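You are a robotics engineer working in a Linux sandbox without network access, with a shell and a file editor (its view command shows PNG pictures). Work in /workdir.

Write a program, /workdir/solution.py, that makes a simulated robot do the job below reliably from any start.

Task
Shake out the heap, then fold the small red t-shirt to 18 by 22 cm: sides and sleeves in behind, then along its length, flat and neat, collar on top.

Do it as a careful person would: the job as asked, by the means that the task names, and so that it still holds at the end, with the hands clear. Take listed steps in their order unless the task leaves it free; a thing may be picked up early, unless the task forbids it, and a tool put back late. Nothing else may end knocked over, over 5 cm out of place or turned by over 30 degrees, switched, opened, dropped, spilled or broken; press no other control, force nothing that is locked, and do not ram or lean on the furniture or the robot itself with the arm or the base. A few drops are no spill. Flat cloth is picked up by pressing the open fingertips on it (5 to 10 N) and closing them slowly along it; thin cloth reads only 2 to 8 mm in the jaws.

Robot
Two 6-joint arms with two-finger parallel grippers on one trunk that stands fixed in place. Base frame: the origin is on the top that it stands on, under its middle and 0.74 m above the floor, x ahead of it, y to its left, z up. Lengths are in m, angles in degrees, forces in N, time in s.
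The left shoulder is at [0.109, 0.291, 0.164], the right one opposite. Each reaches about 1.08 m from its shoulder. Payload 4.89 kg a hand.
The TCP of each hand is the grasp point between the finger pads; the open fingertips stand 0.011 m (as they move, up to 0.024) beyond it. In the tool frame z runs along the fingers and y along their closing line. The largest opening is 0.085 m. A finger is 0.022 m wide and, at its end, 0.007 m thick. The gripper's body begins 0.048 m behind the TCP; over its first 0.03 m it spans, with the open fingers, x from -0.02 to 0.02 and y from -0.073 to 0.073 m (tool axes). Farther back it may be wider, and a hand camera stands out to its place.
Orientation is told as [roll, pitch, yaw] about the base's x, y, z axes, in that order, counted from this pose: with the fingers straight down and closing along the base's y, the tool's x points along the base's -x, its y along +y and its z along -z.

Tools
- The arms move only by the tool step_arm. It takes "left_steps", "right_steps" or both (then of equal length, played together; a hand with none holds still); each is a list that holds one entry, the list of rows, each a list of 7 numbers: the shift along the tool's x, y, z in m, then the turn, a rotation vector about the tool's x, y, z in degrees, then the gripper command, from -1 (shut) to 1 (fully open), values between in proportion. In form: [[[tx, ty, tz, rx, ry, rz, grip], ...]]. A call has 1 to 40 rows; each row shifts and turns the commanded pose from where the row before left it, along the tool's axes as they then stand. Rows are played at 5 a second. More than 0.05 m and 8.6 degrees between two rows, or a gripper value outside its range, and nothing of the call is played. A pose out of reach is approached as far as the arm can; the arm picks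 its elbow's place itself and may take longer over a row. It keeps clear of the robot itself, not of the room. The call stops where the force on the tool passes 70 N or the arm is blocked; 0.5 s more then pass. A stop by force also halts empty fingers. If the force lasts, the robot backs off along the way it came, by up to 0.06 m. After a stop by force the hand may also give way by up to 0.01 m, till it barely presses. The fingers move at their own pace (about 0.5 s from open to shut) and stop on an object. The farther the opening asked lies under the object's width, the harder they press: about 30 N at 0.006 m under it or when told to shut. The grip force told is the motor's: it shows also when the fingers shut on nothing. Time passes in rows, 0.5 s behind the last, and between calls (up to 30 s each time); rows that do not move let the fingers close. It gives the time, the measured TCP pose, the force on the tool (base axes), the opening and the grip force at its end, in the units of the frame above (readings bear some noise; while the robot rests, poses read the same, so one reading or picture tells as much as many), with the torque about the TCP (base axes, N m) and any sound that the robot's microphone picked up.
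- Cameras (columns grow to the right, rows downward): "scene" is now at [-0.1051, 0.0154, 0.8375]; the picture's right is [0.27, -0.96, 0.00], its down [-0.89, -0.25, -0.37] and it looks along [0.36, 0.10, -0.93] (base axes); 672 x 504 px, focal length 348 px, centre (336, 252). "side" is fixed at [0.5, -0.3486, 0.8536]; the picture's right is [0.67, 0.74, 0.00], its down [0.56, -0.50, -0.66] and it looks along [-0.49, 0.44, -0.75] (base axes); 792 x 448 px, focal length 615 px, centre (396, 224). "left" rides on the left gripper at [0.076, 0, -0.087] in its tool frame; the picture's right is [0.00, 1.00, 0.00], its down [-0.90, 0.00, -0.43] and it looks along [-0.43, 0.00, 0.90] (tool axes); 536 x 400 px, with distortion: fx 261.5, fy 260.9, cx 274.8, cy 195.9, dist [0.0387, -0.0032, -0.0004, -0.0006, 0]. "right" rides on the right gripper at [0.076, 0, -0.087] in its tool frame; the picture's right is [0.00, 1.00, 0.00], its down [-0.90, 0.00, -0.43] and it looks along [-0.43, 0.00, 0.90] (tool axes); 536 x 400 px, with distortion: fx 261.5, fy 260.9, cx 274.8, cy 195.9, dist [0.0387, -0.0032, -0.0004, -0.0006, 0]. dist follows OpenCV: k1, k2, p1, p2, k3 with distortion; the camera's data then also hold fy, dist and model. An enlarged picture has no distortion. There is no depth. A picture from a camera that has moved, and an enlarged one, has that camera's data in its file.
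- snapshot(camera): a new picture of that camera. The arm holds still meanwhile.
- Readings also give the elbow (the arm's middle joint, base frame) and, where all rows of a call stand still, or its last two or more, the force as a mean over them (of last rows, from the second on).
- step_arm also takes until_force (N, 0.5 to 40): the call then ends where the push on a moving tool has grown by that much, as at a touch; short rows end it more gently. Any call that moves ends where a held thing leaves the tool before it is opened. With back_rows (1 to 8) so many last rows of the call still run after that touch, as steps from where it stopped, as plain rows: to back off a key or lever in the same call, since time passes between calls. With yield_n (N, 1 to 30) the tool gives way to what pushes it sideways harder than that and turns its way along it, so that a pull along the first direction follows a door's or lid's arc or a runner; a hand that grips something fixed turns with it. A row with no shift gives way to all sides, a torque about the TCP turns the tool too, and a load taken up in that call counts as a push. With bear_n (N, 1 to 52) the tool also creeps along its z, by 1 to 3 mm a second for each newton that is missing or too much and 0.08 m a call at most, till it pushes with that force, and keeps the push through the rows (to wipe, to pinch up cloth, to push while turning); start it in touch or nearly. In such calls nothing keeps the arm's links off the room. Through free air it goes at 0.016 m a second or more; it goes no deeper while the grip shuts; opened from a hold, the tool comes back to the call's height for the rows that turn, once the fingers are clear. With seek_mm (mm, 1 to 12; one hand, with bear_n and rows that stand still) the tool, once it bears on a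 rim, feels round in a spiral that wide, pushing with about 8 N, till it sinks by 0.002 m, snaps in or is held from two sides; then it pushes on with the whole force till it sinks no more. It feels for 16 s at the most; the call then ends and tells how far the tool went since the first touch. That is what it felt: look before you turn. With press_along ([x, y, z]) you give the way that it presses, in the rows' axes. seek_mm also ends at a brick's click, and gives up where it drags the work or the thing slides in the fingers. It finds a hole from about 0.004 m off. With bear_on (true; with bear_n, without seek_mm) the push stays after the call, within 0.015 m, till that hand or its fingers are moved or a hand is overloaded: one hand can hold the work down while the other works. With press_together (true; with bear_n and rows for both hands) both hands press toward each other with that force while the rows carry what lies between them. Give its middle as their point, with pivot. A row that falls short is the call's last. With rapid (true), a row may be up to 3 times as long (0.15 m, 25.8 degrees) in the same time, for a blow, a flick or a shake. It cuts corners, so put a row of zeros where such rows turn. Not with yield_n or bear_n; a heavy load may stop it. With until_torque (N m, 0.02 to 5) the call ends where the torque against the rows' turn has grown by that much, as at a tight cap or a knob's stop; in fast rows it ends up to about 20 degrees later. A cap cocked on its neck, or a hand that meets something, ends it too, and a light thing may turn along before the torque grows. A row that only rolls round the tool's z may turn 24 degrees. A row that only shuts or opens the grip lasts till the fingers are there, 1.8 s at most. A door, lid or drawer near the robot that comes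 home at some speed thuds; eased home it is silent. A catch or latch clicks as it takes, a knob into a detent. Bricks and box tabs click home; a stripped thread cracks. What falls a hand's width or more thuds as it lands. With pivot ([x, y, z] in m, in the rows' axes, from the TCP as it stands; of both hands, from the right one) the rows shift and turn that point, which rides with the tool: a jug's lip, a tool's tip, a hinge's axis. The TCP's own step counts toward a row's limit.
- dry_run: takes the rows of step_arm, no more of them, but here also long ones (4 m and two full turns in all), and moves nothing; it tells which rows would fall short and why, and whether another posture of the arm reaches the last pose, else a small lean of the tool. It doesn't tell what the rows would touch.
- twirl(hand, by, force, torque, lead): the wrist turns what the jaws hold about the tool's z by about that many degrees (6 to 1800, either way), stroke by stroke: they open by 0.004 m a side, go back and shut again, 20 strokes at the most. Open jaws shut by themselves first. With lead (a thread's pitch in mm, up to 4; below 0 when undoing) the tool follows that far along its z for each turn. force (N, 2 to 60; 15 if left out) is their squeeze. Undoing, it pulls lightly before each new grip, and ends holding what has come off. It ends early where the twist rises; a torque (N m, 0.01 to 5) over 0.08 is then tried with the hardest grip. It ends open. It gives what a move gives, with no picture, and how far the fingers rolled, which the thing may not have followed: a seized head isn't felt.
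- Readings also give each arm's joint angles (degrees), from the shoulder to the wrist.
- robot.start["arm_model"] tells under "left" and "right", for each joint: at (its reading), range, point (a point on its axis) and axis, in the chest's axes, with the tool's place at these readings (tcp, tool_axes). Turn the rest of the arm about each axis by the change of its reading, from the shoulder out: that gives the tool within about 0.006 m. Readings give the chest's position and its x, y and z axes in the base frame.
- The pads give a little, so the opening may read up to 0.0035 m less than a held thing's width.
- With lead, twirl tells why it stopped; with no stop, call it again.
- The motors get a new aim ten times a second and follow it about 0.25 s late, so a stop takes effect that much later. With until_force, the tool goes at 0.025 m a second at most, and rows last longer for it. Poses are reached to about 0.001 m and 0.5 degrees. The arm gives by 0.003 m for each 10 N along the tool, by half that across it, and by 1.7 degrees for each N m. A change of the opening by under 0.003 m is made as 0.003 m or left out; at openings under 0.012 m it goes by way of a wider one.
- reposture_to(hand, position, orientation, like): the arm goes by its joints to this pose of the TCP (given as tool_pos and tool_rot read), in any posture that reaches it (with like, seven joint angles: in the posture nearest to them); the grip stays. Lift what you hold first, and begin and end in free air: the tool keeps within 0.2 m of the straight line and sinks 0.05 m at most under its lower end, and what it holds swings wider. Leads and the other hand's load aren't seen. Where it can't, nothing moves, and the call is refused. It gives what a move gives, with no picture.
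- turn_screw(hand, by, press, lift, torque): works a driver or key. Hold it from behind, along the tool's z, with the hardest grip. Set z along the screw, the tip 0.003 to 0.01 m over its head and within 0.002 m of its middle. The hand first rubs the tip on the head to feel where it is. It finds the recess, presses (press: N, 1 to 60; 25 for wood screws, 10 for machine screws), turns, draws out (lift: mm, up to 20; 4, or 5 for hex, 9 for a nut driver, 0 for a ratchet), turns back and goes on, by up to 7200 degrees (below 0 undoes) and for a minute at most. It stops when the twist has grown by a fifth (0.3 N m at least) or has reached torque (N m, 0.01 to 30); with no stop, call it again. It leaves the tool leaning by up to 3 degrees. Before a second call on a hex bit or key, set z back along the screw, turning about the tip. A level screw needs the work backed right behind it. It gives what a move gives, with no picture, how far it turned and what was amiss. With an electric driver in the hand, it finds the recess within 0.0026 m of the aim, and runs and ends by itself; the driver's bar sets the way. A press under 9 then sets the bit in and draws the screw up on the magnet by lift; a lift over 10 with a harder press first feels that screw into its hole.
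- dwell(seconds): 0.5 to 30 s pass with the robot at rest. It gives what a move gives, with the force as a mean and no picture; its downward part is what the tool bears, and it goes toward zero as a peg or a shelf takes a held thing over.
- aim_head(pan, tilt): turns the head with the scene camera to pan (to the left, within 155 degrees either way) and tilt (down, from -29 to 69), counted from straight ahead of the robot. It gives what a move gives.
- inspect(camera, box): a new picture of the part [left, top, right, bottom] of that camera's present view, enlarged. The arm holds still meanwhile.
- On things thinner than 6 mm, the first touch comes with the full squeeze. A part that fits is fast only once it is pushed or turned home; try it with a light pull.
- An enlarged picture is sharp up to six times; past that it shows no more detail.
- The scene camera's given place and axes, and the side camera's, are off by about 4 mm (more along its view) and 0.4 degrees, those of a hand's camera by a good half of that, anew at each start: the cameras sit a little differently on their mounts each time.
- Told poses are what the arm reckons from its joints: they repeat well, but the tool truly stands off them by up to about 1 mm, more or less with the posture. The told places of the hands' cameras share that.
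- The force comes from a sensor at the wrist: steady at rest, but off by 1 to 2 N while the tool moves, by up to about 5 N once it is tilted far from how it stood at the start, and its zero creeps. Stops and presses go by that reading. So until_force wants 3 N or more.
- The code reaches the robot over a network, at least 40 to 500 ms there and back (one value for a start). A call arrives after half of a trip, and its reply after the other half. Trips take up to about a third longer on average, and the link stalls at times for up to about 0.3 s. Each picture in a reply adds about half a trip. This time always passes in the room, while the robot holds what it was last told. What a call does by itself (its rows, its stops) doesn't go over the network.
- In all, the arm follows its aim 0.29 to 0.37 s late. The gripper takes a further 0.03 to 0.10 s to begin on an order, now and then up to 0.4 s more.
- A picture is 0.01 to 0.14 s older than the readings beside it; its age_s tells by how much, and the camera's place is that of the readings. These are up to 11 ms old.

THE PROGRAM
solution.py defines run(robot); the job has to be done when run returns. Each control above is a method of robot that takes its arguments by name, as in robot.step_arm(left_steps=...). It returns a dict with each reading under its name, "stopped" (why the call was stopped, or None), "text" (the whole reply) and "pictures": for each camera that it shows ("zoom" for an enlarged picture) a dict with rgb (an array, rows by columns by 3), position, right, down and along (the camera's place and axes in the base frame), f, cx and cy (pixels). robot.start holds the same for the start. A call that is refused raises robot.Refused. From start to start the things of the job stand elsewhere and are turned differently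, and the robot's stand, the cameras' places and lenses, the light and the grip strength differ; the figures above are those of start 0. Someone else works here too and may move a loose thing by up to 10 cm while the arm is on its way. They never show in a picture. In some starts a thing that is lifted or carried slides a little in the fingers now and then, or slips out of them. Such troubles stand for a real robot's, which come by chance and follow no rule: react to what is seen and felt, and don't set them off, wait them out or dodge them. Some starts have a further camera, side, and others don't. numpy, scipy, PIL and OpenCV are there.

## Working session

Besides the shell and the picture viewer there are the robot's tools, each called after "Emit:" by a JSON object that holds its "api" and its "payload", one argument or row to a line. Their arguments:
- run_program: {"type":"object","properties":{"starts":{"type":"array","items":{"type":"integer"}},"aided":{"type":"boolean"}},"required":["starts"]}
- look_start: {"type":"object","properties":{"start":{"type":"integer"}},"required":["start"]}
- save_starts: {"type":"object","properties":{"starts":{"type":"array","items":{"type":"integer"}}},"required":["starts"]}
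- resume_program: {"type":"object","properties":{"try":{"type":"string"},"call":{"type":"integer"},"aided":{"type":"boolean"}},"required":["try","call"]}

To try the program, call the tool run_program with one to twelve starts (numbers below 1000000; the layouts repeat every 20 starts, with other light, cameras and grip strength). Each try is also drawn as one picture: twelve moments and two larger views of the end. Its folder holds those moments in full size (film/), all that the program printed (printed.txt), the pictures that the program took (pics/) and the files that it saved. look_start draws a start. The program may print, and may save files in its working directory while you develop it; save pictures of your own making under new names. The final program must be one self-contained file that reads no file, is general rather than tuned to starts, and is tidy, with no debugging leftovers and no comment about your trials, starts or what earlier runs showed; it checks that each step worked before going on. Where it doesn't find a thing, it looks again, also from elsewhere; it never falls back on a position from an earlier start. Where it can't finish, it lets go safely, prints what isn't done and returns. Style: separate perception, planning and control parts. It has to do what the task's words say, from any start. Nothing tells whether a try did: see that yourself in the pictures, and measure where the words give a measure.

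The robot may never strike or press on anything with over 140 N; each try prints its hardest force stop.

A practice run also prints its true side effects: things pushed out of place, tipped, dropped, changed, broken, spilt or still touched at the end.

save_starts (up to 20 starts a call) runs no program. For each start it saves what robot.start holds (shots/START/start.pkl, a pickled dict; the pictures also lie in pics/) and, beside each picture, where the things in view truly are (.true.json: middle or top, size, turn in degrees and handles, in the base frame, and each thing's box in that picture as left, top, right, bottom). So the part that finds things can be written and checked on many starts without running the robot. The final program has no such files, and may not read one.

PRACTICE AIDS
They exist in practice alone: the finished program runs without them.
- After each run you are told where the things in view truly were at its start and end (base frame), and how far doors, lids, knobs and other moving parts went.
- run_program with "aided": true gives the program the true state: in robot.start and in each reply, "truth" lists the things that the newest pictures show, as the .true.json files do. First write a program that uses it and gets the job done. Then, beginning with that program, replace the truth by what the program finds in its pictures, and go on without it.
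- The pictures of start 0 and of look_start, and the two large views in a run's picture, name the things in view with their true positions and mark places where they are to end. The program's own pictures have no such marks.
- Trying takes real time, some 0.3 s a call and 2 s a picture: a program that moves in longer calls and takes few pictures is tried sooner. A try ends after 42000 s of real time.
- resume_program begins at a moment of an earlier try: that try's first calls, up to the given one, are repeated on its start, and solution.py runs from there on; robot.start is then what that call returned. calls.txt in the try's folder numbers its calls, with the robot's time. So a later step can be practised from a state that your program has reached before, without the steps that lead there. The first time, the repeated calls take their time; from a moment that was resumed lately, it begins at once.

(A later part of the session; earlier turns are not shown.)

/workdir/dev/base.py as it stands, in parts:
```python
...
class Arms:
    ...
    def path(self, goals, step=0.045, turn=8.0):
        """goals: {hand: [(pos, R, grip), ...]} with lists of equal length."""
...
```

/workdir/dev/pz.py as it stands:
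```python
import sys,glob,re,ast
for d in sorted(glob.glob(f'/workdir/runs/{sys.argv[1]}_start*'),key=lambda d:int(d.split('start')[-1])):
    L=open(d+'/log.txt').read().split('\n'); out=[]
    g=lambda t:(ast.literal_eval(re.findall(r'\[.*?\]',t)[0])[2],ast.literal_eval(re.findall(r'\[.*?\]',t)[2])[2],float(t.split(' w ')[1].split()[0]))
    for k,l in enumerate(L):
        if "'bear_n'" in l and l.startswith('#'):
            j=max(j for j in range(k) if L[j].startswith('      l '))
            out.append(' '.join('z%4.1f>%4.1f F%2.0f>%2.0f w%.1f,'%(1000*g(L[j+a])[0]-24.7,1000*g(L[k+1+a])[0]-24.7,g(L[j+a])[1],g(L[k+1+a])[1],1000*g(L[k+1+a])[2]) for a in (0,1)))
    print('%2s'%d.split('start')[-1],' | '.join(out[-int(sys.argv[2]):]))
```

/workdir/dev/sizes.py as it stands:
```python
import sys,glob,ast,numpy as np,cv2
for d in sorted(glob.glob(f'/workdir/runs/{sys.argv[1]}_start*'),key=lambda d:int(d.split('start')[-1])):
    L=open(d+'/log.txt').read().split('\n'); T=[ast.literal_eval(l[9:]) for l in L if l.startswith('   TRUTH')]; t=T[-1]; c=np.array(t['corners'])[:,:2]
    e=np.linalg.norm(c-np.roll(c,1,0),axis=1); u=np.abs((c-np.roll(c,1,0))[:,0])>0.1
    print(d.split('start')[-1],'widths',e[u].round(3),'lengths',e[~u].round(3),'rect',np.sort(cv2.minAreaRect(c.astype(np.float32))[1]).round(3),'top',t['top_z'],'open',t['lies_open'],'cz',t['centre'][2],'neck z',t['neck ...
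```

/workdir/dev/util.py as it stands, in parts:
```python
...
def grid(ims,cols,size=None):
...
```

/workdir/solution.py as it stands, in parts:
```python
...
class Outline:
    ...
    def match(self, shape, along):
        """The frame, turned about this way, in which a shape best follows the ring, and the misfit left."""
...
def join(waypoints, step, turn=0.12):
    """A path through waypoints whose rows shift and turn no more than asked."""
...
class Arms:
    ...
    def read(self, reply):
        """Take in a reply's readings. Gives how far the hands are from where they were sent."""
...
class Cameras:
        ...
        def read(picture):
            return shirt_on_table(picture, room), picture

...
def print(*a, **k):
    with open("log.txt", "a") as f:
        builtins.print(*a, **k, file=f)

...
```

```bash
cd /workdir; sed -n 256,350p runs/018_start23/log.txt | cut -c1-200; python3 dev/pz.py 018 2; tail -30 runs/018_start23/calls.txt | cut -c1-150
```

```text
plan_pinch ([[0.2662, 0.2235], [0.4028, 0.2108]], [[0.0, -2.0, 2.0], [0.0, 7.0, 2.0]], 'end', [[0.28, -0.133, 0.02], [0.415, -0.109, 0.02]], [[0.283, -0.193], [0.418, -0.169]], 'lean', np.float64(10.0
#83 step_arm 17 {} real 15 clock 205.7 
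      l [0.2654, 0.2217, 0.1149] [3.7, -2.6, 2.5] F [-0.4, 0.1, 1.1] w 0.0408 0.0
      r [0.4058, 0.2131, 0.1158] [-2.9, 7.3, 2.6] F [-0.5, -0.6, 0.7] w 0.0404 0.1
#84 snapshot  {'camera': 'left'} real 2 clock None 
#85 snapshot  {'camera': 'right'} real 3 clock None 
cloth_shift ([0.008, 0.001], 0.959) cpu 0.0
#86 step_arm 3 {} real 6 clock 208.2 
      l [0.274, 0.2244, 0.0503] [0.1, -1.8, 2.3] F [-0.3, 0.2, 0.2] w 0.0408 0.0
      r [0.4144, 0.2114, 0.0497] [0.0, 7.3, 2.5] F [-0.8, -0.2, -0.2] w 0.0404 0.1
#87 step_arm 6 {'until_force': 4} real 65 clock 210.4 stopped in row 6 (right hand): the force on the tool changed by as much as was asked; the commanded pose now lies on the row's line, as far along 
      l [0.274, 0.2238, 0.0273] [0.0, -1.8, 2.3] F [-0.5, 0.2, 1.9] w 0.0408 0.0
      r [0.4139, 0.212, 0.0272] [-0.2, 7.3, 2.5] F [-0.6, -0.3, 3.4] w 0.0404 0.4
#88 step_arm 6 {'bear_n': 6} real 162 clock 213.6 
      l [0.2744, 0.2235, 0.0281] [-0.1, -2.0, 2.3] F [-0.7, -1.3, 5.6] w 0.002 31.6
      r [0.4136, 0.2124, 0.0283] [0.0, 7.0, 2.5] F [-0.9, 1.0, 6.1] w 0.0 25.0
#89 snapshot  {'camera': 'left'} real 20 clock None 
#90 snapshot  {'camera': 'right'} real 22 clock None 
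#91 step_arm 2 {} real 59 clock 217.1 
      l [0.2742, 0.2236, 0.0292] [0.1, -2.0, 2.3] F [-0.6, 0.2, 0.2] w 0.04 0.0
      r [0.4135, 0.2124, 0.0292] [-0.1, 7.1, 2.5] F [-0.5, -0.2, 0.9] w 0.04 0.1
Trying again: a hand has pinched too little cloth
#92 step_arm 19 {} real 42 clock 221.9 
      l [0.4487, 0.4104, 0.2417] [0.2, -0.2, 2.1] F [-0.1, 0.1, 0.6] w 0.04 0.1
      r [0.4494, -0.3012, 0.2415] [0.0, -0.1, 2.6] F [-0.3, 0.1, 0.3] w 0.04 0.0
#93 inspect  {'camera': 'scene', 'box': [202, 203, 440, 381]} real 3 clock None 
look_for misfit 0.0022 moved [ 0.009 -0.001] turn 0.1 edges [84, 86, 87, 88, 86] [94, 96, 96, 97, 97] along [-0.003  0.001  0.425  0.432]
  DBG first row 0 of 26 R slack roll -0.114 [[0.267, 0.224, 0.09], [0.404, 0.215, 0.09]] [[0.0, 0.0, -178.0], [0.0, 0.0, -178.0]]
  DBG last row 2 of 26 R slack roll -0.059 [[0.267, 0.224, 0.0], [0.404, 0.215, 0.0]] [[0.0, -1.0, -177.0], [0.0, -36.0, -154.0]]
  DBG first row 0 of 26 R slack roll -0.114 [[0.267, 0.224, 0.09], [0.404, 0.215, 0.09]] [[0.0, 0.0, 2.0], [0.0, 0.0, -178.0]]
  DBG last row 2 of 26 R slack roll -0.059 [[0.267, 0.224, 0.0], [0.404, 0.215, 0.0]] [[0.0, 3.0, 2.0], [0.0, -36.0, -155.0]]
  DBG first row 0 of 26 R slack roll -0.131 [[0.404, 0.215, 0.09], [0.267, 0.224, 0.09]] [[0.0, 0.0, -178.0], [0.0, 0.0, -178.0]]
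  DBG last row 2 of 26 R slack roll -0.068 [[0.404, 0.215, 0.0], [0.267, 0.224, 0.0]] [[0.0, -32.0, -168.0], [0.0, -25.0, -148.0]]
  DBG first row 0 of 26 R slack roll -0.131 [[0.404, 0.215, 0.09], [0.267, 0.224, 0.09]] [[0.0, 0.0, 2.0], [0.0, 0.0, -178.0]]
  DBG last row 2 of 26 R slack roll -0.067 [[0.404, 0.215, 0.0], [0.267, 0.224, 0.0]] [[0.0, 41.0, 4.0], [0.0, -28.0, -148.0]]
plan_pinch ([[0.2674, 0.2243], [0.4039, 0.215]], [[0.0, -2.0, 2.0], [0.0, 8.0, 2.0]], 'end', [[0.281, -0.108, 0.02], [0.416, -0.088, 0.02]], [[0.283, -0.168], [0.419, -0.148]], 'lean', np.float64(10.0
#94 step_arm 16 {} real 20 clock 227.4 
      l [0.2663, 0.2224, 0.1145] [3.4, -2.7, 2.4] F [-0.5, 0.3, 0.8] w 0.04 0.1
      r [0.4072, 0.2172, 0.1149] [-2.7, 7.6, 2.6] F [-0.7, 0.6, 0.6] w 0.04 0.1
#95 snapshot  {'camera': 'left'} real 2 clock None 
#96 snapshot  {'camera': 'right'} real 3 clock None 
cloth_shift ([0.008, 0.001], 0.974) cpu 0.0
#97 step_arm 3 {} real 5 clock 229.9 
      l [0.2748, 0.2254, 0.0508] [-0.1, -2.1, 2.5] F [0.0, 0.2, 0.7] w 0.04 0.0
      r [0.4152, 0.2153, 0.0499] [0.2, 7.5, 2.6] F [0.0, 0.0, 1.8] w 0.04 0.1
#98 step_arm 6 {'until_force': 4} real 70 clock 232.1 stopped in row 6 (right hand): the force on the tool changed by as much as was asked; the commanded pose now lies on the row's line, as far along 
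      l [0.2753, 0.2248, 0.0269] [-0.2, -2.1, 2.5] F [-0.7, 0.0, 2.0] w 0.04 0.0
      r [0.4153, 0.2165, 0.0275] [0.1, 7.4, 2.6] F [-0.2, -0.4, 3.2] w 0.04 0.4
#99 step_arm 6 {'bear_n': 6} real 237 clock 239.7 
      l [0.2758, 0.225, 0.0279] [-0.2, -1.9, 2.5] F [-0.8, -1.5, 6.3] w 0.002 14.7
      r [0.4152, 0.2162, 0.0284] [0.2, 7.3, 2.6] F [-1.7, -0.9, 6.9] w 0.0 5.5
#100 snapshot  {'camera': 'left'} real 9 clock None 
#101 snapshot  {'camera': 'right'} real 9 clock None 
#102 step_arm 2 {} real 55 clock 243.2 
      l [0.2757, 0.2249, 0.0288] [-0.1, -1.9, 2.5] F [-0.5, 0.1, 0.1] w 0.04 0.1
      r [0.4152, 0.2163, 0.0293] [0.2, 7.4, 2.5] F [-0.3, 1.0, 0.3] w 0.04 0.0
Trying again: a hand has pinched too little cloth
#103 step_arm 19 {} real 33 clock 247.9 
      l [0.4482, 0.4108, 0.243] [-0.1, -0.3, 2.4] F [-0.4, 0.0, 0.2] w 0.04 0.0
      r [0.449, -0.2996, 0.2406] [0.2, -0.2, 2.6] F [-1.1, -0.3, 0.9] w 0.04 0.2
#104 inspect  {'camera': 'scene', 'box': [202, 203, 440, 381]} real 2 clock None 
look_for misfit 0.0009 moved [ 0.006 -0.001] turn 0.1 edges [85, 87, 88, 88, 86] [94, 97, 97, 98, 97] along [-0.002  0.     0.425  0.433]
  DBG first row 0 of 26 R slack roll -0.114 [[0.268, 0.229, 0.09], [0.404, 0.22, 0.09]] [[0.0, 0.0, -178.0], [0.0, 0.0, -178.0]]
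  DBG last row 2 of 26 R slack roll -0.059 [[0.268, 0.229, 0.0], [0.404, 0.22, 0.0]] [[0.0, -0.0, -177.0], [0.0, -35.0, -154.0]]
  DBG first row 0 of 26 R slack roll -0.114 [[0.268, 0.229, 0.09], [0.404, 0.22, 0.09]] [[0.0, 0.0, 2.0], [0.0, 0.0, -178.0]]
  DBG last row 2 of 26 R slack roll -0.06 [[0.268, 0.229, 0.0], [0.404, 0.22, 0.0]] [[0.0, 3.0, 2.0], [0.0, -36.0, -155.0]]
  DBG first row 0 of 26 R slack roll -0.131 [[0.404, 0.22, 0.09], [0.268, 0.229, 0.09]] [[0.0, 0.0, -178.0], [0.0, 0.0, -178.0]]
  DBG last row 2 of 26 R slack roll -0.068 [[0.404, 0.22, 0.0], [0.268, 0.229, 0.0]] [[0.0, -32.0, -167.0], [0.0, -25.0, -147.0]]
  DBG first row 0 of 26 R slack roll -0.131 [[0.404, 0.22, 0.09], [0.268, 0.229, 0.09]] [[0.0, 0.0, 2.0], [0.0, 0.0, -178.0]]
  DBG last row 2 of 26 R slack roll -0.067 [[0.404, 0.22, 0.0], [0.268, 0.229, 0.0]] [[0.0, 41.0, 4.0], [0.0, -28.0, -148.0]]
plan_pinch ([[0.2676, 0.2289], [0.4041, 0.2203]], [[0.0, -1.0, 2.0], [0.0, 8.0, 3.0]], 'end', [[0.282, -0.101, 0.02], [0.417, -0.081, 0.02]], [[0.284, -0.161], [0.42, -0.141]], 'lean', np.float64(10.0
#105 step_arm 16 {} real 14 clock 253.4 
      l [0.2668, 0.2275, 0.1142] [3.1, -2.3, 2.6] F [0.0, 0.5, 0.2] w 0.04 0.0
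      r [0.4077, 0.2212, 0.116] [-2.5, 8.2, 2.5] F [-0.4, 0.4, 0.5] w 0.04 0.1
#106 snapshot  {'camera': 'left'} real 2 clock None 
#107 snapshot  {'camera': 'right'} real 2 clock None 
cloth_shift ([0.008, 0.001], 0.971) cpu 0.0
#108 step_arm 3 {} real 4 clock 255.8 
      l [0.2752, 0.2295, 0.0496] [0.1, -1.3, 2.7] F [-0.2, -0.1, 0.2] w 0.04 0.0
      r [0.416, 0.222, 0.0497] [0.1, 8.2, 2.5] F [0.0, 0.1, 0.7] w 0.04 0.1
#109 step_arm 6 {'until_force': 4} real 36 clock 258.1 stopped in row 6 (right hand): the force on the tool changed by as much as was asked; the commanded pose now lies on the row's line, as far along
      l [0.2756, 0.2294, 0.027] [-0.1, -1.4, 2.7] F [-0.1, -0.5, 1.5] w 0.0404 0.0
      r [0.4162, 0.221, 0.0274] [0.0, 8.2, 2.5] F [-1.1, 0.4, 3.1] w 0.04 0.1
#110 step_arm 6 {'bear_n': 6} real 187 clock 265.7 
      l [0.2759, 0.2297, 0.0279] [0.0, -1.5, 2.8] F [0.5, -0.7, 6.3] w 0.0023 12.5
      r [0.416, 0.2217, 0.0285] [0.1, 8.1, 2.5] F [-0.1, 0.2, 5.1] w 0.002 13.2
#111 snapshot  {'camera': 'left'} real 8 clock None 
#112 snapshot  {'camera': 'right'} real 12 clock None 
#113 step_arm 6 {} real 50 clock 268.7 
      l [0.2787, 0.1065, 0.1595] [-0.3, -5.4, 2.4] F [-0.5, 0.5, -0.4] w 0.002 12.6
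      r [0.418, 0.1065, 0.1477] [0.7, 5.2, 2.7] F [-0.5, 0.6, -0.1] w 0.0016 12.1
#114 snapshot  {'camera': 'left'} real 7 clock None 
#115 snapshot  {'camera': 'right'} real 9 clock None 
#116 step_arm 12 {} real 71 clock 273.0 
      l [0.2859, -0.0983, 0.0443] [-4.7, -8.9, 2.5] F [-0.2, -0.6, 0.8] w 0.002 11.9
20 z 1.8> 2.6 F 1> 6 w2.0, z 1.7> 3.1 F 1> 6 w0.0, | z 2.5> 3.0 F 0> 6 w7.6, z 1.6> 2.7 F 0> 7 w5.2,
21 z 0.9> 1.7 F 2> 5 w2.4, z 0.9> 1.5 F 1> 4 w2.4, | z 0.7> 2.9 F 1> 6 w7.1, z 1.3> 3.6 F 2> 6 w4.1,
22 z 2.7> 2.5 F-0> 6 w2.9, z 1.9> 3.4 F 1> 7 w0.8, | z 1.0> 2.7 F 1> 6 w4.8, z 1.4> 2.7 F 1> 6 w2.9,
23 z 2.2> 3.2 F 2> 6 w2.0, z 2.8> 3.7 F 3> 7 w0.0, | z 2.3> 3.2 F 2> 6 w2.3, z 2.7> 3.8 F 3> 5 w2.0,
24 z 1.8> 2.8 F 2> 7 w7.8, z 0.7> 1.5 F 2> 6 w3.7, | z 1.9> 3.5 F 2> 6 w3.0, z 2.3> 3.7 F 2> 6 w3.3,
25 z 2.9> 3.4 F 2> 6 w3.2, z 1.5> 1.5 F-0> 5 w7.6, | z 1.0> 2.8 F 1> 7 w3.2, z 1.8> 2.6 F-0> 5 w4.0,
26 z 3.2> 3.8 F 0> 6 w0.0, z 6.2> 1.4 F-0> 6 w2.0, | z 3.3> 4.5 F 0> 6 w2.0, z 5.9> 2.2 F 0> 8 w2.3,
27 z 1.1> 2.7 F 2> 6 w2.8, z 1.1> 2.8 F 2> 7 w8.1, | z 0.8> 2.7 F 3> 7 w8.4, z 1.5> 1.9 F 1> 6 w8.4,
28 z 2.3> 3.4 F 3> 4 w3.6, z 1.1> 2.1 F 4> 7 w2.7, | z 1.8> 3.7 F 2> 6 w8.4, z 1.7> 3.1 F 2> 6 w2.4,
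29 z 2.1> 2.9 F 2> 6 w2.7, z 0.8> 1.8 F 3> 5 w3.3, | z 1.3> 2.1 F 1> 6 w3.3, z 1.5> 3.2 F 1> 7 w3.3,
30 z 1.1> 1.7 F 2> 7 w2.4, z 0.8> 1.8 F 3> 5 w2.8, | z 2.3> 3.4 F 2> 6 w2.8, z 3.1> 3.8 F 3> 5 w2.4,
31 z 2.8> 3.4 F 3> 6 w5.7, z 1.6> 1.5 F-0> 8 w3.1, | z 1.7> 2.5 F 2> 6 w2.1, z 2.1> 2.5 F 1> 7 w8.3,
98 232.1 s step_arm
99 239.7 s step_arm
100 240.0 s snapshot
101 240.4 s snapshot
102 243.2 s step_arm
103 247.9 s step_arm
104 248.2 s inspect
105 253.4 s step_arm
106 253.7 s snapshot
107 254.1 s snapshot
108 255.8 s step_arm
109 258.1 s step_arm
110 265.7 s step_arm
111 265.9 s snapshot
112 266.4 s snapshot
113 268.7 s step_arm
114 269.0 s snapshot
115 269.5 s snapshot
116 273.0 s step_arm
117 273.3 s snapshot
118 273.7 s snapshot
119 275.4 s step_arm
120 275.7 s snapshot
121 276.2 s snapshot
122 278.3 s step_arm
123 278.6 s snapshot
124 279.0 s snapshot
125 284.2 s step_arm
126 284.6 s inspect
127 285.1 s inspect
```

```bash
cd /workdir; for f in hump.py v13.py v14.py v15.py tail13.py tops.py stage.py; do echo "== $f"; cat dev/$f | cut -c1-260; done; for d in runs/018_*; do echo $d; cat $d/printed.txt | cut -c1-200 | tail -3; done; cat dev/quiet.py
```

```text
== hump.py
import sys,glob,re,ast; sys.path.insert(0,'/workdir/dev')
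exec(open('/workdir/dev/S.py').read())
import util
ims=[]
for d in sorted(glob.glob(f'/workdir/runs/{sys.argv[1]}_start*'),key=lambda d:int(d.split('start')[-1])):
    t=[ast.literal_eval(l[9:]) for l in open(d+'/log.txt') if l.startswith('   TRUTH')][-1]
    p=util.load(sorted(glob.glob(d+'/pics/*left.png'))[-1][:-4]); x=t['centre'][0]
    g=Grid((-0.01,-0.12),(0.07,0.12),0.0005,origin=(x,t['neck'][1]-0.005,0),axes=(UP,(1,0,0)))
    im=g.draw(p)[::-1,:,::-1].copy()
    for z in (0.02,0.03,0.04,0.05): cv2.line(im,(0,int((0.07-z)/0.0005)),(480,int((0.07-z)/0.0005)),(255,255,255),1)
    cv2.putText(im,d.split('start')[-1]+' %.3f'%t['top_z'],(5,20),0,0.6,(0,255,0),2); ims.append(im)
cv2.imwrite('/workdir/dev/v.jpg',util.grid(ims,4,(480,160)),[1,90])
== v13.py

def variant(i):
    global LAY_EARLY, LAY_REST, LAY_SWEEP, SIDE_TILT, SIDE_SWEEP, FOLD_SLACK
    # early, rest, lay sweep, side tilt, side sweep, slack
    V = {0: (0.4, 0.007, 0.04, 0, 0.03, (0, 0)),
         1: (0.55, 0.007, 0.04, 0, 0.03, (1, 0)),
         2: (0.55, 0.010, 0.04, 0, 0.03, (1, 1)),
         3: (0.4, 0.010, 0.04, 25, 0.03, (1, 0)),
         4: (0.65, 0.007, 0.04, 25, 0.03, (1, 1)),
         5: (0.4, 0.005, 0.04, 0, 0.045, (1, 1)),
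         6: (0.55, 0.005, 0.04, 0, 0.045, (1, 0)),
         7: (0.4, 0.007, 0.055, 0, 0.015, (1, 0)),
         8: (0.55, 0.007, 0.055, 25, 0.015, (0, 0)),
         9: (0.65, 0.007, 0.03, 0, 0.03, (0, 0)),
         10: (0.4, 0.005, 0.03, 25, 0.045, (1, 0.5)),
         11: (0.55, 0.007, 0.04, 0, 0.015, (1, 0.5))}[i % 12]
    print("variant", i, V)
    LAY_EARLY, LAY_REST, LAY_SWEEP, SIDE_TILT, SIDE_SWEEP, FOLD_SLACK = V
    SIDE_TILT = math.radians(SIDE_TILT)
== v14.py

def variant(i):
    global WIPE, PAUSE, SLIDE, SIDE_OPENING, SIDE_INSET, LENGTH_INSET, LENGTH_OPENING, MOST_LIFTS
    V = {0: (1, 0, 0, .034, 0, .018, .04),
         2: (1, 0, 0.5, .034, .003, .018, .04),
         7: (1, 0, 1, .03, .007, .02, .032),
         10: (1, 0, 0, .034, 0, .022, .04),
         12: (0, 7, 0, .034, 0, .018, .04),
         13: (0, 7, 1, .034, .003, .018, .04),
         15: (0, 3, 0.5, .034, 0, .016, .034),
         16: (1, 7, 1, .026, .005, .018, .028),
         18: (0, 0, 1, .03, .007, .022, .034),
         14: (1, 0, 0.5, .034, .003, .022, .04),
         17: (0, 7, 0, .028, 0, .018, .032),
         19: (1, 0, 1, .034, 0, .016, .04)}.get(i, (1, 0, 0, .034, 0, .018, .04))
    print("variant", i, V)
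    WIPE, PAUSE, SLIDE, SIDE_OPENING, SIDE_INSET, LENGTH_INSET, LENGTH_OPENING = V
    MOST_LIFTS = 4
_wrap("creased_share", lambda r, *a: round(float(r), 4))
_check = Job.check_packet
def check_packet(s, body):
    try:
        _check(s, body)
    except Setback as e:
        print("CHECK FAILED", e)
    c = s.outline.centre
    s.cameras.enlarged([[*(c + [a, b]), 0] for a in (-.15, .15) for b in (-.17, .17)])
Job.check_packet = check_packet
== v15.py

# dev: forced drops and restarts
EVENT = [None]
def variant(i):
    global MOST_LIFTS
    MOST_LIFTS = 10
    # (pinch number, call after it, share of its rows, hands) or ("restart", folds done)
    EVENT[0] = {0: (1, 3, 0.5, "lr"), 1: (1, 3, 0.5, "l"), 2: (2, 3, 0.5, "r"), 3: (2, 4, 0.15, "lr"), 4: (2, 4, 0.7, "l"),
                5: (1, 1, 0.5, "r"), 7: (3, 1, 0.9, "l"), 8: (5, 1, 0.9, "r"), 13: (5, 2, 0.4, "l"),
                10: ("restart", 3), 12: ("restart", 2), 15: ("restart", 1)}.get(i)
    print("variant", i, EVENT[0])
_get = Tap.__getattr__
COUNT = {"pinch": 0, "after": 0, "folds": 0}
def _getattr(s, name):
    call = _get(s, name)
    if name != "step_arm": return call
    def step(**kw):
        e = EVENT[0]
        if kw.get("bear_n") == 6: COUNT["pinch"] += 1; COUNT["after"] = 0
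        else: COUNT["after"] += 1
        if not e or e[:2] != (COUNT["pinch"], COUNT["after"]): return call(**kw)
        EVENT[0] = None; print("FORCED DROP")
        for h in HANDS:
            rows = kw[h + "_steps"][0]; rows = rows[:max(1, round(e[2] * len(rows)))]
            kw[h + "_steps"] = [rows + [[0] * 6 + [-0.2 if h[0] in e[3] else -1]] * 4 + [[0] * 6 + [-1]] * 2]
        r = call(**kw); r["stopped"] = "what was held has left the tool"; return r
    return step
Tap.__getattr__ = _getattr
_fold = Job.fold
def fold(s, choose, body):
    r = _fold(s, choose, body); COUNT["folds"] += 1
    if EVENT[0] == ("restart", COUNT["folds"]): EVENT[0] = None; raise Setback("FORCED RESTART")
    return r
Job.fold = fold
_wrap("creased_share", lambda r, *a: round(float(r), 4))
== tail13.py

_check = Job.check_packet
def check_packet(s, body):
    def close():
        c = s.outline.centre
        s.cameras.enlarged([[*(c + [a, b]), 0] for a in (-.15, .15) for b in (-.17, .17)])
    def side_view():
        c = s.outline.centre
        q = park_pose(s.arms.state, s.room); q[0] = [c[0], c[1] + 0.15, 0.05, 0, -0.6, -math.pi / 2]
        s.arms.travel(relax(q[None], ROAM, s.room)[0], s.room, 0.085); s.cameras.snapshot("left")
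    try:
        _check(s, body)
    except Setback as e:
        print("CHECK FAILED", e)
    close()
    try:
        side_view(); s.park()
        st, poses = s.arms.state, []
        line = [np.r_[body.place(a, 0), z] for a, z in ((0.17, 0.08), (0.17, 0.035), (0.11, 0.024), (0.05, 0.018), (0.01, 0.016), (-0.02, 0.016))]
        for p in line:
            q = st.copy(); q[1] = [*p, 0, 0, wrap(2 * (heading(body.left) - math.pi / 2)) / 2]; poses.append(q)
        path = relax(join(poses, 0.015), LEAN, s.room)
        s.arms.travel(path[0], s.room, 0.085)
        s.arms.play(path[1:])
        s.look(); packet_size(s.outline, body); close(); side_view(); s.park()
    except Setback as e:
        print("TAIL FAILED", e)
Job.check_packet = check_packet
MOST_LIFTS = 6
== tops.py
import sys,glob; sys.path.insert(0,'/workdir/dev')
from util import *
# tops.py run starts idx cols [scale] : top views of zoom pictures with 5 cm grid ticks
run,starts,idx,cols=sys.argv[1:5]; res=float(sys.argv[5]) if len(sys.argv)>5 else 0.00125
box=eval(sys.argv[6]) if len(sys.argv)>6 else (0.1,0.62,-0.24,0.34)
ims=[]
for s in starts.split(','):
    fs=sorted(glob.glob(f'/workdir/runs/{run}_start{s}/pics/*zoom.png')); prev=None
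    for i in map(int,idx.split(',')):
        if not -len(fs)<=i<len(fs): ims.append(np.zeros((10,10,3),np.uint8)); continue
        c=load(fs[i][:-4]); im=top(c,*box,res,0.004)
        f=im.astype(float); m=((f[...,1]<0.56*f[...,2])&(f[...,1]-f[...,0]<0.27*(f[...,2]-f[...,0]))&(f[...,2]>35)).astype(np.uint8)
        im=np.clip(im*(170/np.median(f[...,2][m>0])),0,255).astype(np.uint8)
        if prev is not None: cv2.drawContours(im,prev,-1,(255,255,0),1)
        prev=[max(cv2.findContours(m,cv2.RETR_EXTERNAL,cv2.CHAIN_APPROX_NONE)[0],key=len)]
        for x in np.arange(0.1,0.65,0.05):
            for y in np.arange(-0.25,0.4,0.05): cv2.circle(im,(int((box[3]-y)/res),int((box[1]-x)/res)),1,(255,255,255),-1)
        cv2.putText(im,f'{s}:{fs[i].split("/")[-1][:3]}',(5,20),0,0.6,(0,255,0),2); ims.append(im)
h,w=max(i.shape[0] for i in ims),max(i.shape[1] for i in ims)
cv2.imwrite('/workdir/dev/v.jpg',grid(ims,int(cols),(w,h)),[1,90])
== stage.py
import sys,glob,re; sys.path.insert(0,'/workdir/dev')
from util import *
# stage.py run starts pattern idx cols res box : top views of the looks whose log line matches the pattern
run,starts,pat,idx,cols=sys.argv[1:6]; res=float(sys.argv[6]); box=eval(sys.argv[7]); ims=[]
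for s in starts.split(','):
    d=f'/workdir/runs/{run}_start{s}'; fs=sorted(glob.glob(d+'/pics/*zoom.png')); n=-1; hits=[]
    for l in open(d+'/log.txt'):
        if re.match(r'#\d+ inspect',l): n+=1
        if re.match(pat,l): hits.append(n)
    for i in (range(len(hits)) if idx=='all' else map(int,idx.split(','))):
        if not -len(hits)<=i<len(hits): ims.append(np.zeros((10,10,3),np.uint8)); continue
        f=fs[hits[i]]; im=top(load(f[:-4]),*box,res,0.004)
        g=im.astype(float); m=((g[...,1]<0.56*g[...,2])&(g[...,1]-g[...,0]<0.27*(g[...,2]-g[...,0]))&(g[...,2]>35))
        im=np.clip(im*(180/np.median(g[...,2][m])),0,255).astype(np.uint8)
        for x in np.arange(0.1,0.65,0.05):
            for y in np.arange(-0.25,0.4,0.05): cv2.circle(im,(int((box[3]-y)/res),int((box[1]-x)/res)),1,(255,255,255),-1)
        cv2.putText(im,f'{s}:{f.split("/")[-1][:3]}',(5,20),0,0.6,(0,255,0),2); ims.append(im)
h,w=max(i.shape[0] for i in ims),max(i.shape[1] for i in ims)
cv2.imwrite('/workdir/dev/v.jpg',grid(ims,int(cols),(w,h)),[1,90])
runs/018_start20
runs/018_start21
runs/018_start22
runs/018_start23
runs/018_start24
runs/018_start25
runs/018_start26
runs/018_start27
runs/018_start28
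runs/018_start29
runs/018_start30
runs/018_start31

import builtins
def print(*a, **k):
    with open("log.txt", "a") as f:
        builtins.print(*a, **k, file=f)
```

View /workdir/runs/018_start23/film.png

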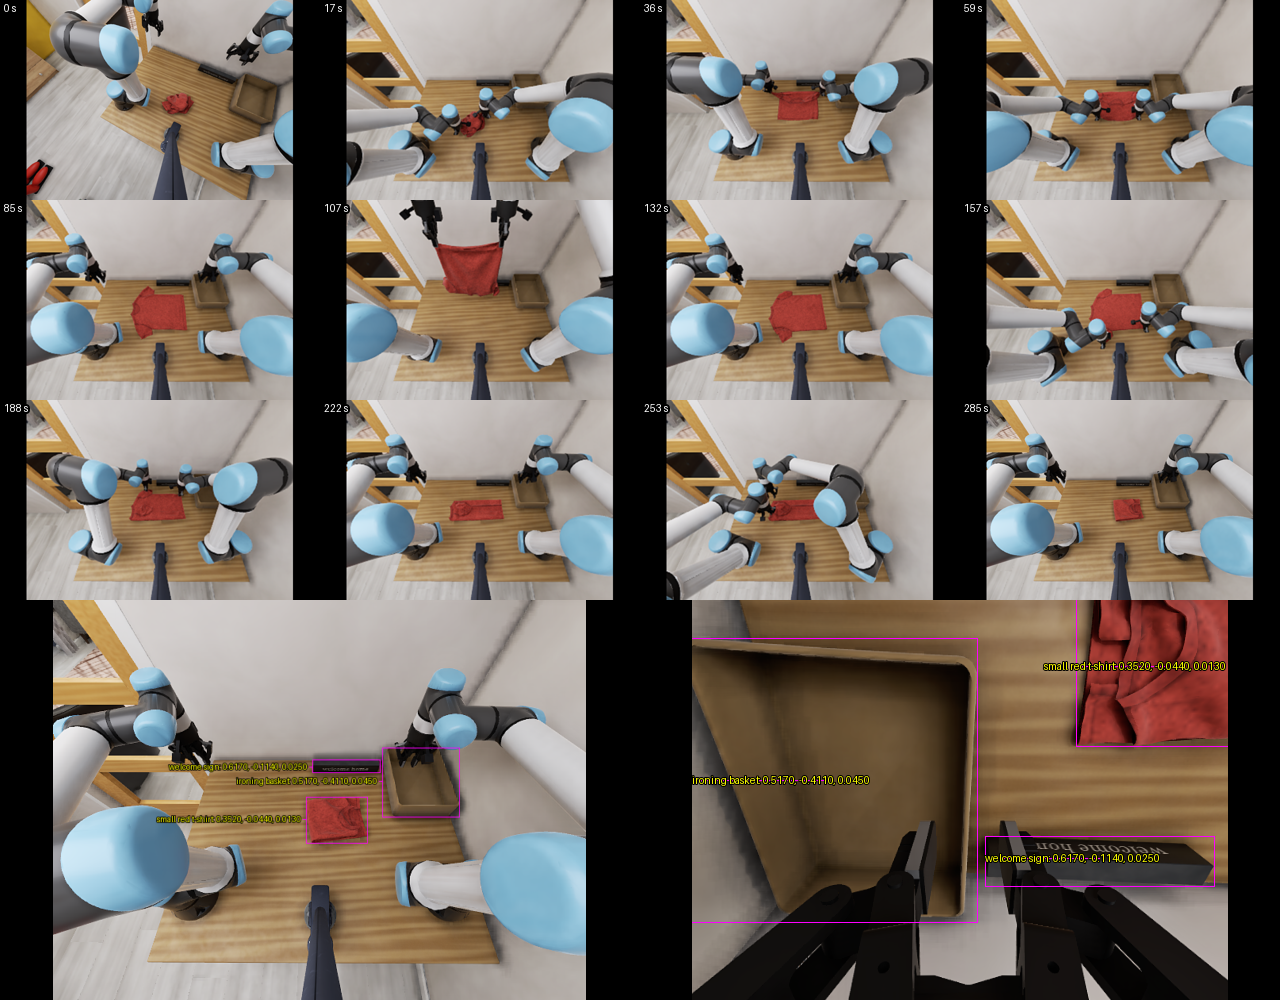

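```bash
cd /workdir; cat > dev/sh.py <<'E'
import sys,glob,re,ast
# sh.py runs : every shoulder pinch (length fold)
for run in sys.argv[1].split(','):
  for d in sorted(glob.glob(f'/workdir/runs/{run}_start*'),key=lambda d:int(d.split('start')[-1])):
    try: L=open(d+'/log.txt').read().split('\n')
    except: continue
    S=[k for k,l in enumerate(L) if re.match(r'#\d+ step_arm',l)]; out=[]
    P=lambda t:[ast.literal_eval(x) for x in re.findall(r'\[.*?\]',t)]
    w=lambda t:1000*float(t.split(' w ')[1].split()[0])
    for n,k in enumerate(S[:-1]):
        if "'bear_n': 6" in L[k]:
            a,b=P(L[k+1]),P(L[k+2])
            if abs(abs(a[0][0]-b[0][0])-0.136)<0.008 and abs(a[0][1]-b[0][1])<0.04 and a[0][1]>0.15:
                o=sorted((1,2),key=lambda i:P(L[k+i])[0][0])
                out.append(' '.join('%s z%.1f p%3.0f w%.1f>%.1f'%('lr'[i-1],1000*P(L[k+i])[0][2]-24.7,P(L[k+i])[1][1],w(L[k+i]),min(w(L[S[n+1]+i]),9.9)) for i in o))
    print(run,'%2s'%d.split('start')[-1],L[0][8:50] if L[0].startswith('variant') else '',' | '.join(out))
E
python3 dev/sh.py 010,013,014,015,018; grep -n "LENGTH_OPENING\b.*=\|LENGTH_INSET.*=\|top - " runs/010_start0/solution.py runs/013_start0/solution.py runs/014_start0/solution.py runs/015_start0/solution.py | cut -c1-200; grep -n "SLIDE\|WIPE\|PAUSE" runs/014_start0/solution.py | cut -c1-220
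```

```text
010  0 0 ('a', 0.32, 0.0, 't', 0.1, (0.034, 40),  
010  1 1 ('t', 0.32, 0.0, 'r', 0.1, (0.034, 40),  
010  2 2 ('a', 0.32, 0.1, 'r', 0.1, (0.034, 55),  
010  3 3 ('a', 0.32, 0.0, 't', 0.08, (0.034, 55), 
010  4 4 ('t', 0.32, 0.0, 't', 0.08, (0.034, 25), 
010  5 5 ('t', 0.32, 0.1, 'r', 0.08, (0.034, 40), 
010  6 6 ('a', 0.27, 0.0, 'r', 0.1, (0.028, 40),  
010  7 7 ('t', 0.27, 0.0, 'r', 0.08, (0.028, 55), 
010  8 8 ('t', 0.32, 0.1, 't', 0.1, (0.04, 40), ( 
010  9 9 ('a', 0.32, 0.1, 't', 0.1, (0.04, 55), ( 
010 10 10 ('a', 0.32, 0.0, 'r', 0.08, (0.034, 40) l z2.7 p -6 w7.6>5.9 r z3.3 p  5 w7.6>6.3
010 11 11 ('t', 0.27, 0.0, 't', 0.1, (0.034, 40), 
013  0 0 (0.4, 0.007, 0.04, 0, 0.03, (0, 0)) l z2.6 p -1 w2.2>1.9 r z4.0 p -2 w3.7>3.0
013  1 1 (0.55, 0.007, 0.04, 0, 0.03, (1, 0)) l z4.0 p -4 w2.3>2.0 r z4.0 p  5 w2.0>2.0
013  2 2 (0.55, 0.01, 0.04, 0, 0.03, (1, 1)) l z3.3 p -5 w2.0>2.0 r z3.3 p  5 w2.8>2.8
013  3 3 (0.4, 0.01, 0.04, 25, 0.03, (1, 0)) l z3.1 p -5 w0.0>9.9 r z3.6 p  5 w3.2>9.9 | l z3.8 p -5 w3.2>3.2 r z3.5 p  5 w3.6>3.2
013  4 4 (0.65, 0.007, 0.04, 25, 0.03, (1, 1)) l z3.3 p -4 w1.7>1.7 r z4.0 p  5 w3.3>3.3
013  5 5 (0.4, 0.005, 0.04, 0, 0.045, (1, 1)) l z2.8 p -5 w2.5>2.5 r z3.7 p  5 w3.2>2.0
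013  6 6 (0.55, 0.005, 0.04, 0, 0.045, (1, 0)) l z3.4 p -3 w0.8>0.8 r z4.1 p  0 w3.6>3.6
013  7 7 (0.4, 0.007, 0.055, 0, 0.015, (1, 0)) l z3.2 p -3 w1.5>1.5 r z3.3 p -2 w2.7>2.7
013  8 8 (0.55, 0.007, 0.055, 25, 0.015, (0, 0)) l z2.2 p -1 w3.1>2.8 r z3.4 p -2 w0.8>0.8
013  9 9 (0.65, 0.007, 0.03, 0, 0.03, (0, 0)) l z3.8 p -3 w2.3>2.3 r z4.2 p  7 w3.4>3.0
013 10 10 (0.4, 0.005, 0.03, 25, 0.045, (1, 0.5)) l z2.1 p -5 w3.3>2.3 r z3.4 p  5 w0.7>0.0
013 11 11 (0.55, 0.007, 0.04, 0, 0.015, (1, 0.5)) l z3.1 p  0 w2.0>2.0 r z4.2 p 10 w2.4>2.4
014  0 0 (1, 0, 0, 0.034, 0, 0.018, 0.04) l z3.1 p -0 w4.4>4.4 r z3.9 p 10 w3.0>3.0
014  2 2 (1, 0, 0.5, 0.034, 0.003, 0.018, 0.04) l z3.5 p -4 w2.4>2.4 r z4.2 p  5 w3.6>3.2
014  7 7 (1, 0, 1, 0.03, 0.007, 0.02, 0.032) l z3.5 p -3 w3.3>9.9 r z4.2 p -2 w0.0>9.9 | l z3.1 p -2 w2.4>9.9 r z3.8 p -2 w0.0>9.9 | l z3.2 p -3 w6.9>2.4 r z4.4 p -2 w2.1>2.1
014 10 10 (1, 0, 0, 0.034, 0, 0.022, 0.04) l z3.7 p -5 w4.0>4.0 r z3.6 p  5 w2.6>2.3
014 12 12 (0, 7, 0, 0.034, 0, 0.018, 0.04) l z3.0 p -2 w1.9>1.9 r z2.5 p -2 w2.7>2.7
014 13 13 (0, 7, 1, 0.034, 0.003, 0.018, 0.04) l z3.0 p -2 w4.8>3.6 r z4.1 p -2 w4.8>3.6
014 14 14 (1, 0, 0.5, 0.034, 0.003, 0.022, 0.04) l z3.5 p -4 w3.8>3.2 r z3.6 p  5 w3.8>3.5
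014 15 15 (0, 3, 0.5, 0.034, 0, 0.016, 0.034) l z3.9 p -4 w0.0>9.9 r z4.4 p  5 w0.0>9.9 | l z4.0 p -4 w2.1>2.1 r z4.4 p  5 w7.5>2.1
014 16 16 (1, 7, 1, 0.026, 0.005, 0.018, 0.028) l z3.4 p -3 w0.0>9.9 r z3.9 p -3 w2.4>9.9 | l z3.7 p -5 w3.1>3.1 r z3.9 p  5 w2.7>2.7
014 17 17 (0, 7, 0, 0.028, 0, 0.018, 0.032) l z3.6 p -3 w6.7>3.1 r z4.2 p -2 w2.5>2.0
014 18 18 (0, 0, 1, 0.03, 0.007, 0.022, 0.034) l z2.8 p -5 w4.4>4.0 r z4.2 p  5 w4.4>3.3
014 19 19 (1, 0, 1, 0.034, 0, 0.016, 0.04) l z3.0 p -1 w0.7>9.9 r z4.7 p  8 w3.6>9.9 | l z3.3 p -4 w2.9>2.5 r z4.3 p  6 w4.7>4.3
015  0 0 (1, 3, 0.5, 'lr') l z2.9 p -2 w4.1>4.1 r z4.2 p  9 w3.0>2.2
015  1 1 (1, 3, 0.5, 'l') l z3.1 p -2 w3.1>3.1 r z3.8 p -2 w3.1>3.1
015  2 2 (2, 3, 0.5, 'r') 
015  3 3 (2, 4, 0.15, 'lr') l z3.4 p -5 w6.0>4.4 r z3.6 p  5 w4.0>2.8
015  4 4 (2, 4, 0.7, 'l') 
015  5 5 (1, 1, 0.5, 'r') l z3.1 p -2 w4.0>3.5 r z3.2 p -2 w2.7>2.7
015  7 7 (3, 1, 0.9, 'l') l z2.6 p -3 w4.5>3.9 r z4.2 p -3 w3.6>3.6
015  8 8 (5, 1, 0.9, 'r') l z3.4 p -2 w3.6>3.1 r z3.5 p -1 w2.8>0.0 | l z4.4 p -2 w3.6>3.6 r z5.0 p -1 w4.5>4.5
015 10 10 ('restart', 3) l z3.2 p -3 w3.6>3.3 r z3.4 p -2 w3.3>3.3 | l z4.2 p -6 w4.0>4.0 r z3.7 p  5 w4.3>4.0
015 12 12 ('restart', 2) l z2.7 p -2 w2.7>2.7 r z3.2 p -1 w6.7>2.7
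015 13 13 (5, 2, 0.4, 'l') l z3.4 p -1 w2.4>2.4 r z4.1 p  8 w2.0>2.0
015 15 15 ('restart', 1) l z3.1 p -2 w3.6>3.6 r z4.6 p -2 w2.4>2.4
018 20 20 (0.015, 0.036, 0.08, 0.016) l z2.6 p  2 w2.0>9.9 r z3.1 p 12 w0.0>9.9 | l z3.0 p  0 w7.6>3.6 r z2.7 p 10 w5.2>2.0
018 21 21 (0.014, 0.04, 0.08, 0.015) l z2.9 p -1 w7.1>2.7 r z3.6 p  9 w4.1>3.7
018 22 22 (0.012, 0.04, 0.12, 0.02) l z2.5 p -0 w2.9>9.9 r z3.4 p  9 w0.8>9.9 | l z2.7 p -1 w4.8>4.5 r z2.7 p -4 w2.9>2.9
018 23 23 (0.014, 0.04, 0, 0.02) l z3.4 p -2 w2.0>9.9 r z3.6 p  7 w0.0>9.9 | l z3.2 p -2 w2.0>9.9 r z3.7 p  7 w0.0>9.9 | l z3.2 p -2 w2.3>2.0 r z3.8 p  8 w2.0>1.6
018 24 24 (0.014, 0.04, 0, 0.02) l z3.5 p -5 w3.0>3.0 r z3.7 p  5 w3.3>3.3
018 25 25 (0.012, 0.04, 0.12, 0.02) l z2.8 p -1 w3.2>3.2 r z2.6 p  9 w4.0>3.2
018 26 26 (0.01, 0.036, 0.14, 0.02) 
018 27 27 (0.015, 0.036, 0.08, 0.016) l z2.7 p -3 w2.8>2.8 r z2.8 p -2 w8.1>0.0 | l z2.7 p -4 w8.4>3.6 r z1.9 p  6 w8.4>7.6
018 28 28 (0.014, 0.04, 0.08, 0.015) r z3.1 p -2 w2.4>2.1 l z3.7 p 16 w8.4>3.3
018 29 29 (0.012, 0.04, 0.12, 0.02) l z2.1 p  1 w3.3>2.7 r z3.2 p -4 w3.3>3.3
018 30 30 (0.014, 0.04, 0, 0.02) l z3.4 p -2 w2.8>2.4 r z3.8 p -2 w2.4>2.4
018 31 31 (0.01, 0.036, 0.14, 0.02) l z2.5 p -3 w2.1>2.1 r z2.5 p  6 w8.3>2.3
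runs/013_start0/solution.py:501:LENGTH_OPENING, LENGTH_SWEEP = 0.04, 0.06
runs/013_start0/solution.py:564:        grips.append(Grip(body.place(top - 0.012 - depth, middle + side * 0.068), heading(body.along), 0.02))
runs/014_start0/solution.py:512:LENGTH_OPENING, LENGTH_SWEEP, LENGTH_INSET = 0.04, 0.06, 0.018
runs/014_start0/solution.py:598:        places.append(body.place(top - LENGTH_INSET - depth, middle + side * 0.068))
runs/014_start0/solution.py:1293:    WIPE, PAUSE, SLIDE, SIDE_OPENING, SIDE_INSET, LENGTH_INSET, LENGTH_OPENING = V
runs/015_start0/solution.py:512:LENGTH_OPENING, LENGTH_SWEEP = 0.04, 0.06
runs/015_start0/solution.py:599:        places.append(body.place(top - 0.02 - depth, middle + side * 0.068))
513:SLIDE, PAUSE, WIPE = 0.0, 0, 0
587:    line = body.place(0, side * (half + SIDE_ROLL + 0.002 * other_is_in - 0.003 * SLIDE))
600:    line = body.place(low + FOLDED_LENGTH + LENGTH_ROLL - 0.003 * SLIDE, 0)
749:    return with_sweep(bar_path(state, [first] * (1 + PAUSE) + [last, np.r_[end, LAY_REST, angle]], 0.035), way, sweep)
802:        pose[:, :2] += (gathered * max(begun, SLIDE * (share > 0)) + flap * ahead)[:, None] * fold.inward
1085:                if WIPE and shirt.sleeve_reach < 0.23 and stroked_at != self.lifts:
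1112:                         SLIDE * (self.misses == 0) * fold.opening / 2 * fold.inward)
1279:    global WIPE, PAUSE, SLIDE, SIDE_OPENING, SIDE_INSET, LENGTH_INSET, LENGTH_OPENING, MOST_LIFTS
1293:    WIPE, PAUSE, SLIDE, SIDE_OPENING, SIDE_INSET, LENGTH_INSET, LENGTH_OPENING = V
```

```bash
cd /workdir; cat > dev/ends.py <<'E'
import sys,glob,cv2,numpy as np; sys.path.insert(0,'/workdir/dev')
import util
ims=[]
for run in sys.argv[1].split(','):
  for d in sorted(glob.glob(f'/workdir/runs/{run}_start*'),key=lambda d:int(d.split('start')[-1])):
    im=cv2.imread(d+'/film.png')
    if im is None: continue
    a=im[600:,:640]; f=a.astype(float); m=((f[...,1]<0.5*f[...,2])&(f[...,0]<0.6*f[...,2])&(f[...,1]-f[...,0]<0.27*(f[...,2]-f[...,0]))&(f[...,2]>35)).astype(np.uint8)
    n,l,st,c=cv2.connectedComponentsWithStats(m); k=1+st[1:,4].argmax(); x,y=c[k].astype(int)
    cr=cv2.resize(a[max(y-34,0):y+34,max(x-42,0):x+42],(252,204),interpolation=cv2.INTER_CUBIC)
    cv2.putText(cr,d.split('/')[-1].replace('_start','/'),(3,16),0,0.55,(255,255,255),2); ims.append(cr)
cv2.imwrite('/workdir/dev/v.jpg',util.grid(ims,6),[1,92])
E
python3 dev/ends.py 014,015,018; grep -h TRUTH runs/015_start1/log.txt | tail -1; python3 dev/sizes.py 014; python3 dev/sizes.py 015
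```

```text
   TRUTH {'centre': [0.349, -0.066, 0.013], 'corners': [[0.258, -0.193, 0.003], [0.425, -0.192, 0.013], [0.438, 0.027, 0.013], [0.264, 0.028, 0.006]], 'top_z': 0.041, 'own_corners': [[0.363, -0.176, 0.015], [0.322, -0.186, 0.015], [0.398, -0.047, 0.021], [0.343, -0.064, 0.005]], 'lies_open': 0.28, 'neck': [0.336, -0.161, 0.009]}
0 widths [0.172 0.176] lengths [0.204 0.206] rect [0.176 0.206] top 0.041 open 0.26 cz 0.015 neck z 0.008 ['[0.1962, 0.2152, 0.9147]']
2 widths [0.177 0.182] lengths [0.215 0.215] rect [0.182 0.215] top 0.034 open 0.28 cz 0.013 neck z 0.009 ['[0.1934, 0.2241, 0.9696]']
7 widths [0.163 0.179] lengths [0.212 0.211] rect [0.179 0.211] top 0.04 open 0.27 cz 0.014 neck z 0.016 ['[0.2064, 0.2194, 0.9363]']
10 widths [0.178 0.179] lengths [0.203 0.197] rect [0.179 0.203] top 0.037 open 0.26 cz 0.014 neck z 0.007 ['[0.2016, 0.2179, 0.9394]']
12 widths [0.176 0.187] lengths [0.212 0.198] rect [0.187 0.212] top 0.053 open 0.28 cz 0.014 neck z 0.017 ['[0.2145, 0.2175, 0.9282]']
13 widths [0.183 0.175] lengths [0.205 0.208] rect [0.183 0.208] top 0.036 open 0.26 cz 0.013 neck z 0.015 ['[0.1919, 0.2143, 0.9673]']
14 widths [0.178 0.176] lengths [0.204 0.203] rect [0.178 0.205] top 0.044 open 0.26 cz 0.014 neck z 0.018 ['[0.1935, 0.2085, 0.9807]']
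15 widths [0.178 0.176] lengths [0.227 0.229] rect [0.178 0.23 ] top 0.041 open 0.29 cz 0.014 neck z 0.009 ['[0.1978, 0.2359, 0.97] c']
16 widths [0.177 0.173] lengths [0.217 0.211] rect [0.177 0.217] top 0.047 open 0.27 cz 0.015 neck z 0.023 ['[0.1905, 0.2232, 0.9698]']
17 widths [0.166 0.188] lengths [0.205 0.21 ] rect [0.188 0.21 ] top 0.049 open 0.27 cz 0.014 neck z 0.024 ['[0.1995, 0.2144, 0.9501]']
18 widths [0.171 0.176] lengths [0.216 0.218] rect [0.176 0.218] top 0.043 open 0.27 cz 0.014 neck z 0.013 ['[0.1929, 0.2205, 0.9418]']
19 widths [0.181 0.176] lengths [0.219 0.227] rect [0.181 0.231] top 0.04 open 0.29 cz 0.013 neck z 0.01 ['[0.1948, 0.2335, 0.9445]']
0 widths [0.169 0.183] lengths [0.206 0.203] rect [0.183 0.205] top 0.041 open 0.26 cz 0.014 neck z 0.018 ['[0.1978, 0.2195, 0.9199]']
1 widths [0.167 0.174] lengths [0.221 0.219] rect [0.174 0.225] top 0.041 open 0.28 cz 0.013 neck z 0.009 ['[0.1916, 0.2229, 0.9526]']
2 widths [] lengths [0.026 0.294 0.095 0.351] rect [0.083 0.351] top 0.544 open 0.14 cz 0.383 neck z 0.525 []
3 widths [0.183 0.173] lengths [0.201 0.204] rect [0.183 0.204] top 0.053 open 0.27 cz 0.016 neck z 0.031 ['[0.2075, 0.213, 0.9249] ']
4 widths [0.278 0.245 0.223 0.244] lengths [] rect [0.245 0.296] top 0.065 open 0.51 cz 0.013 neck z 0.006 []
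5 widths [0.18  0.177] lengths [0.212 0.223] rect [0.18  0.223] top 0.043 open 0.28 cz 0.013 neck z 0.025 ['[0.1965, 0.228, 0.9371] ']
7 widths [0.164 0.173] lengths [0.203 0.21 ] rect [0.173 0.21 ] top 0.041 open 0.25 cz 0.014 neck z 0.023 ['[0.1882, 0.2199, 0.9317]']
8 widths [0.176 0.187] lengths [0.212 0.211] rect [0.187 0.212] top 0.057 open 0.28 cz 0.014 neck z 0.032 ['[0.1995, 0.2216, 0.9491]']
10 widths [0.175 0.176] lengths [0.213 0.219] rect [0.176 0.226] top 0.045 open 0.28 cz 0.014 neck z 0.021 ['[0.1998, 0.2229, 0.9286]']
12 widths [0.171 0.181] lengths [0.206 0.211] rect [0.181 0.211] top 0.048 open 0.28 cz 0.015 neck z 0.033 ['[0.1956, 0.2263, 0.9399]']
13 widths [0.203 0.401] lengths [0.347 0.094] rect [0.203 0.397] top 0.05 open 0.35 cz 0.016 neck z 0.003 ['[0.2043, 0.2363, 0.9008]']
15 widths [0.177 0.164] lengths [0.218 0.218] rect [0.177 0.218] top 0.044 open 0.28 cz 0.015 neck z 0.019 ['[0.1951, 0.2266, 0.9534]']
```

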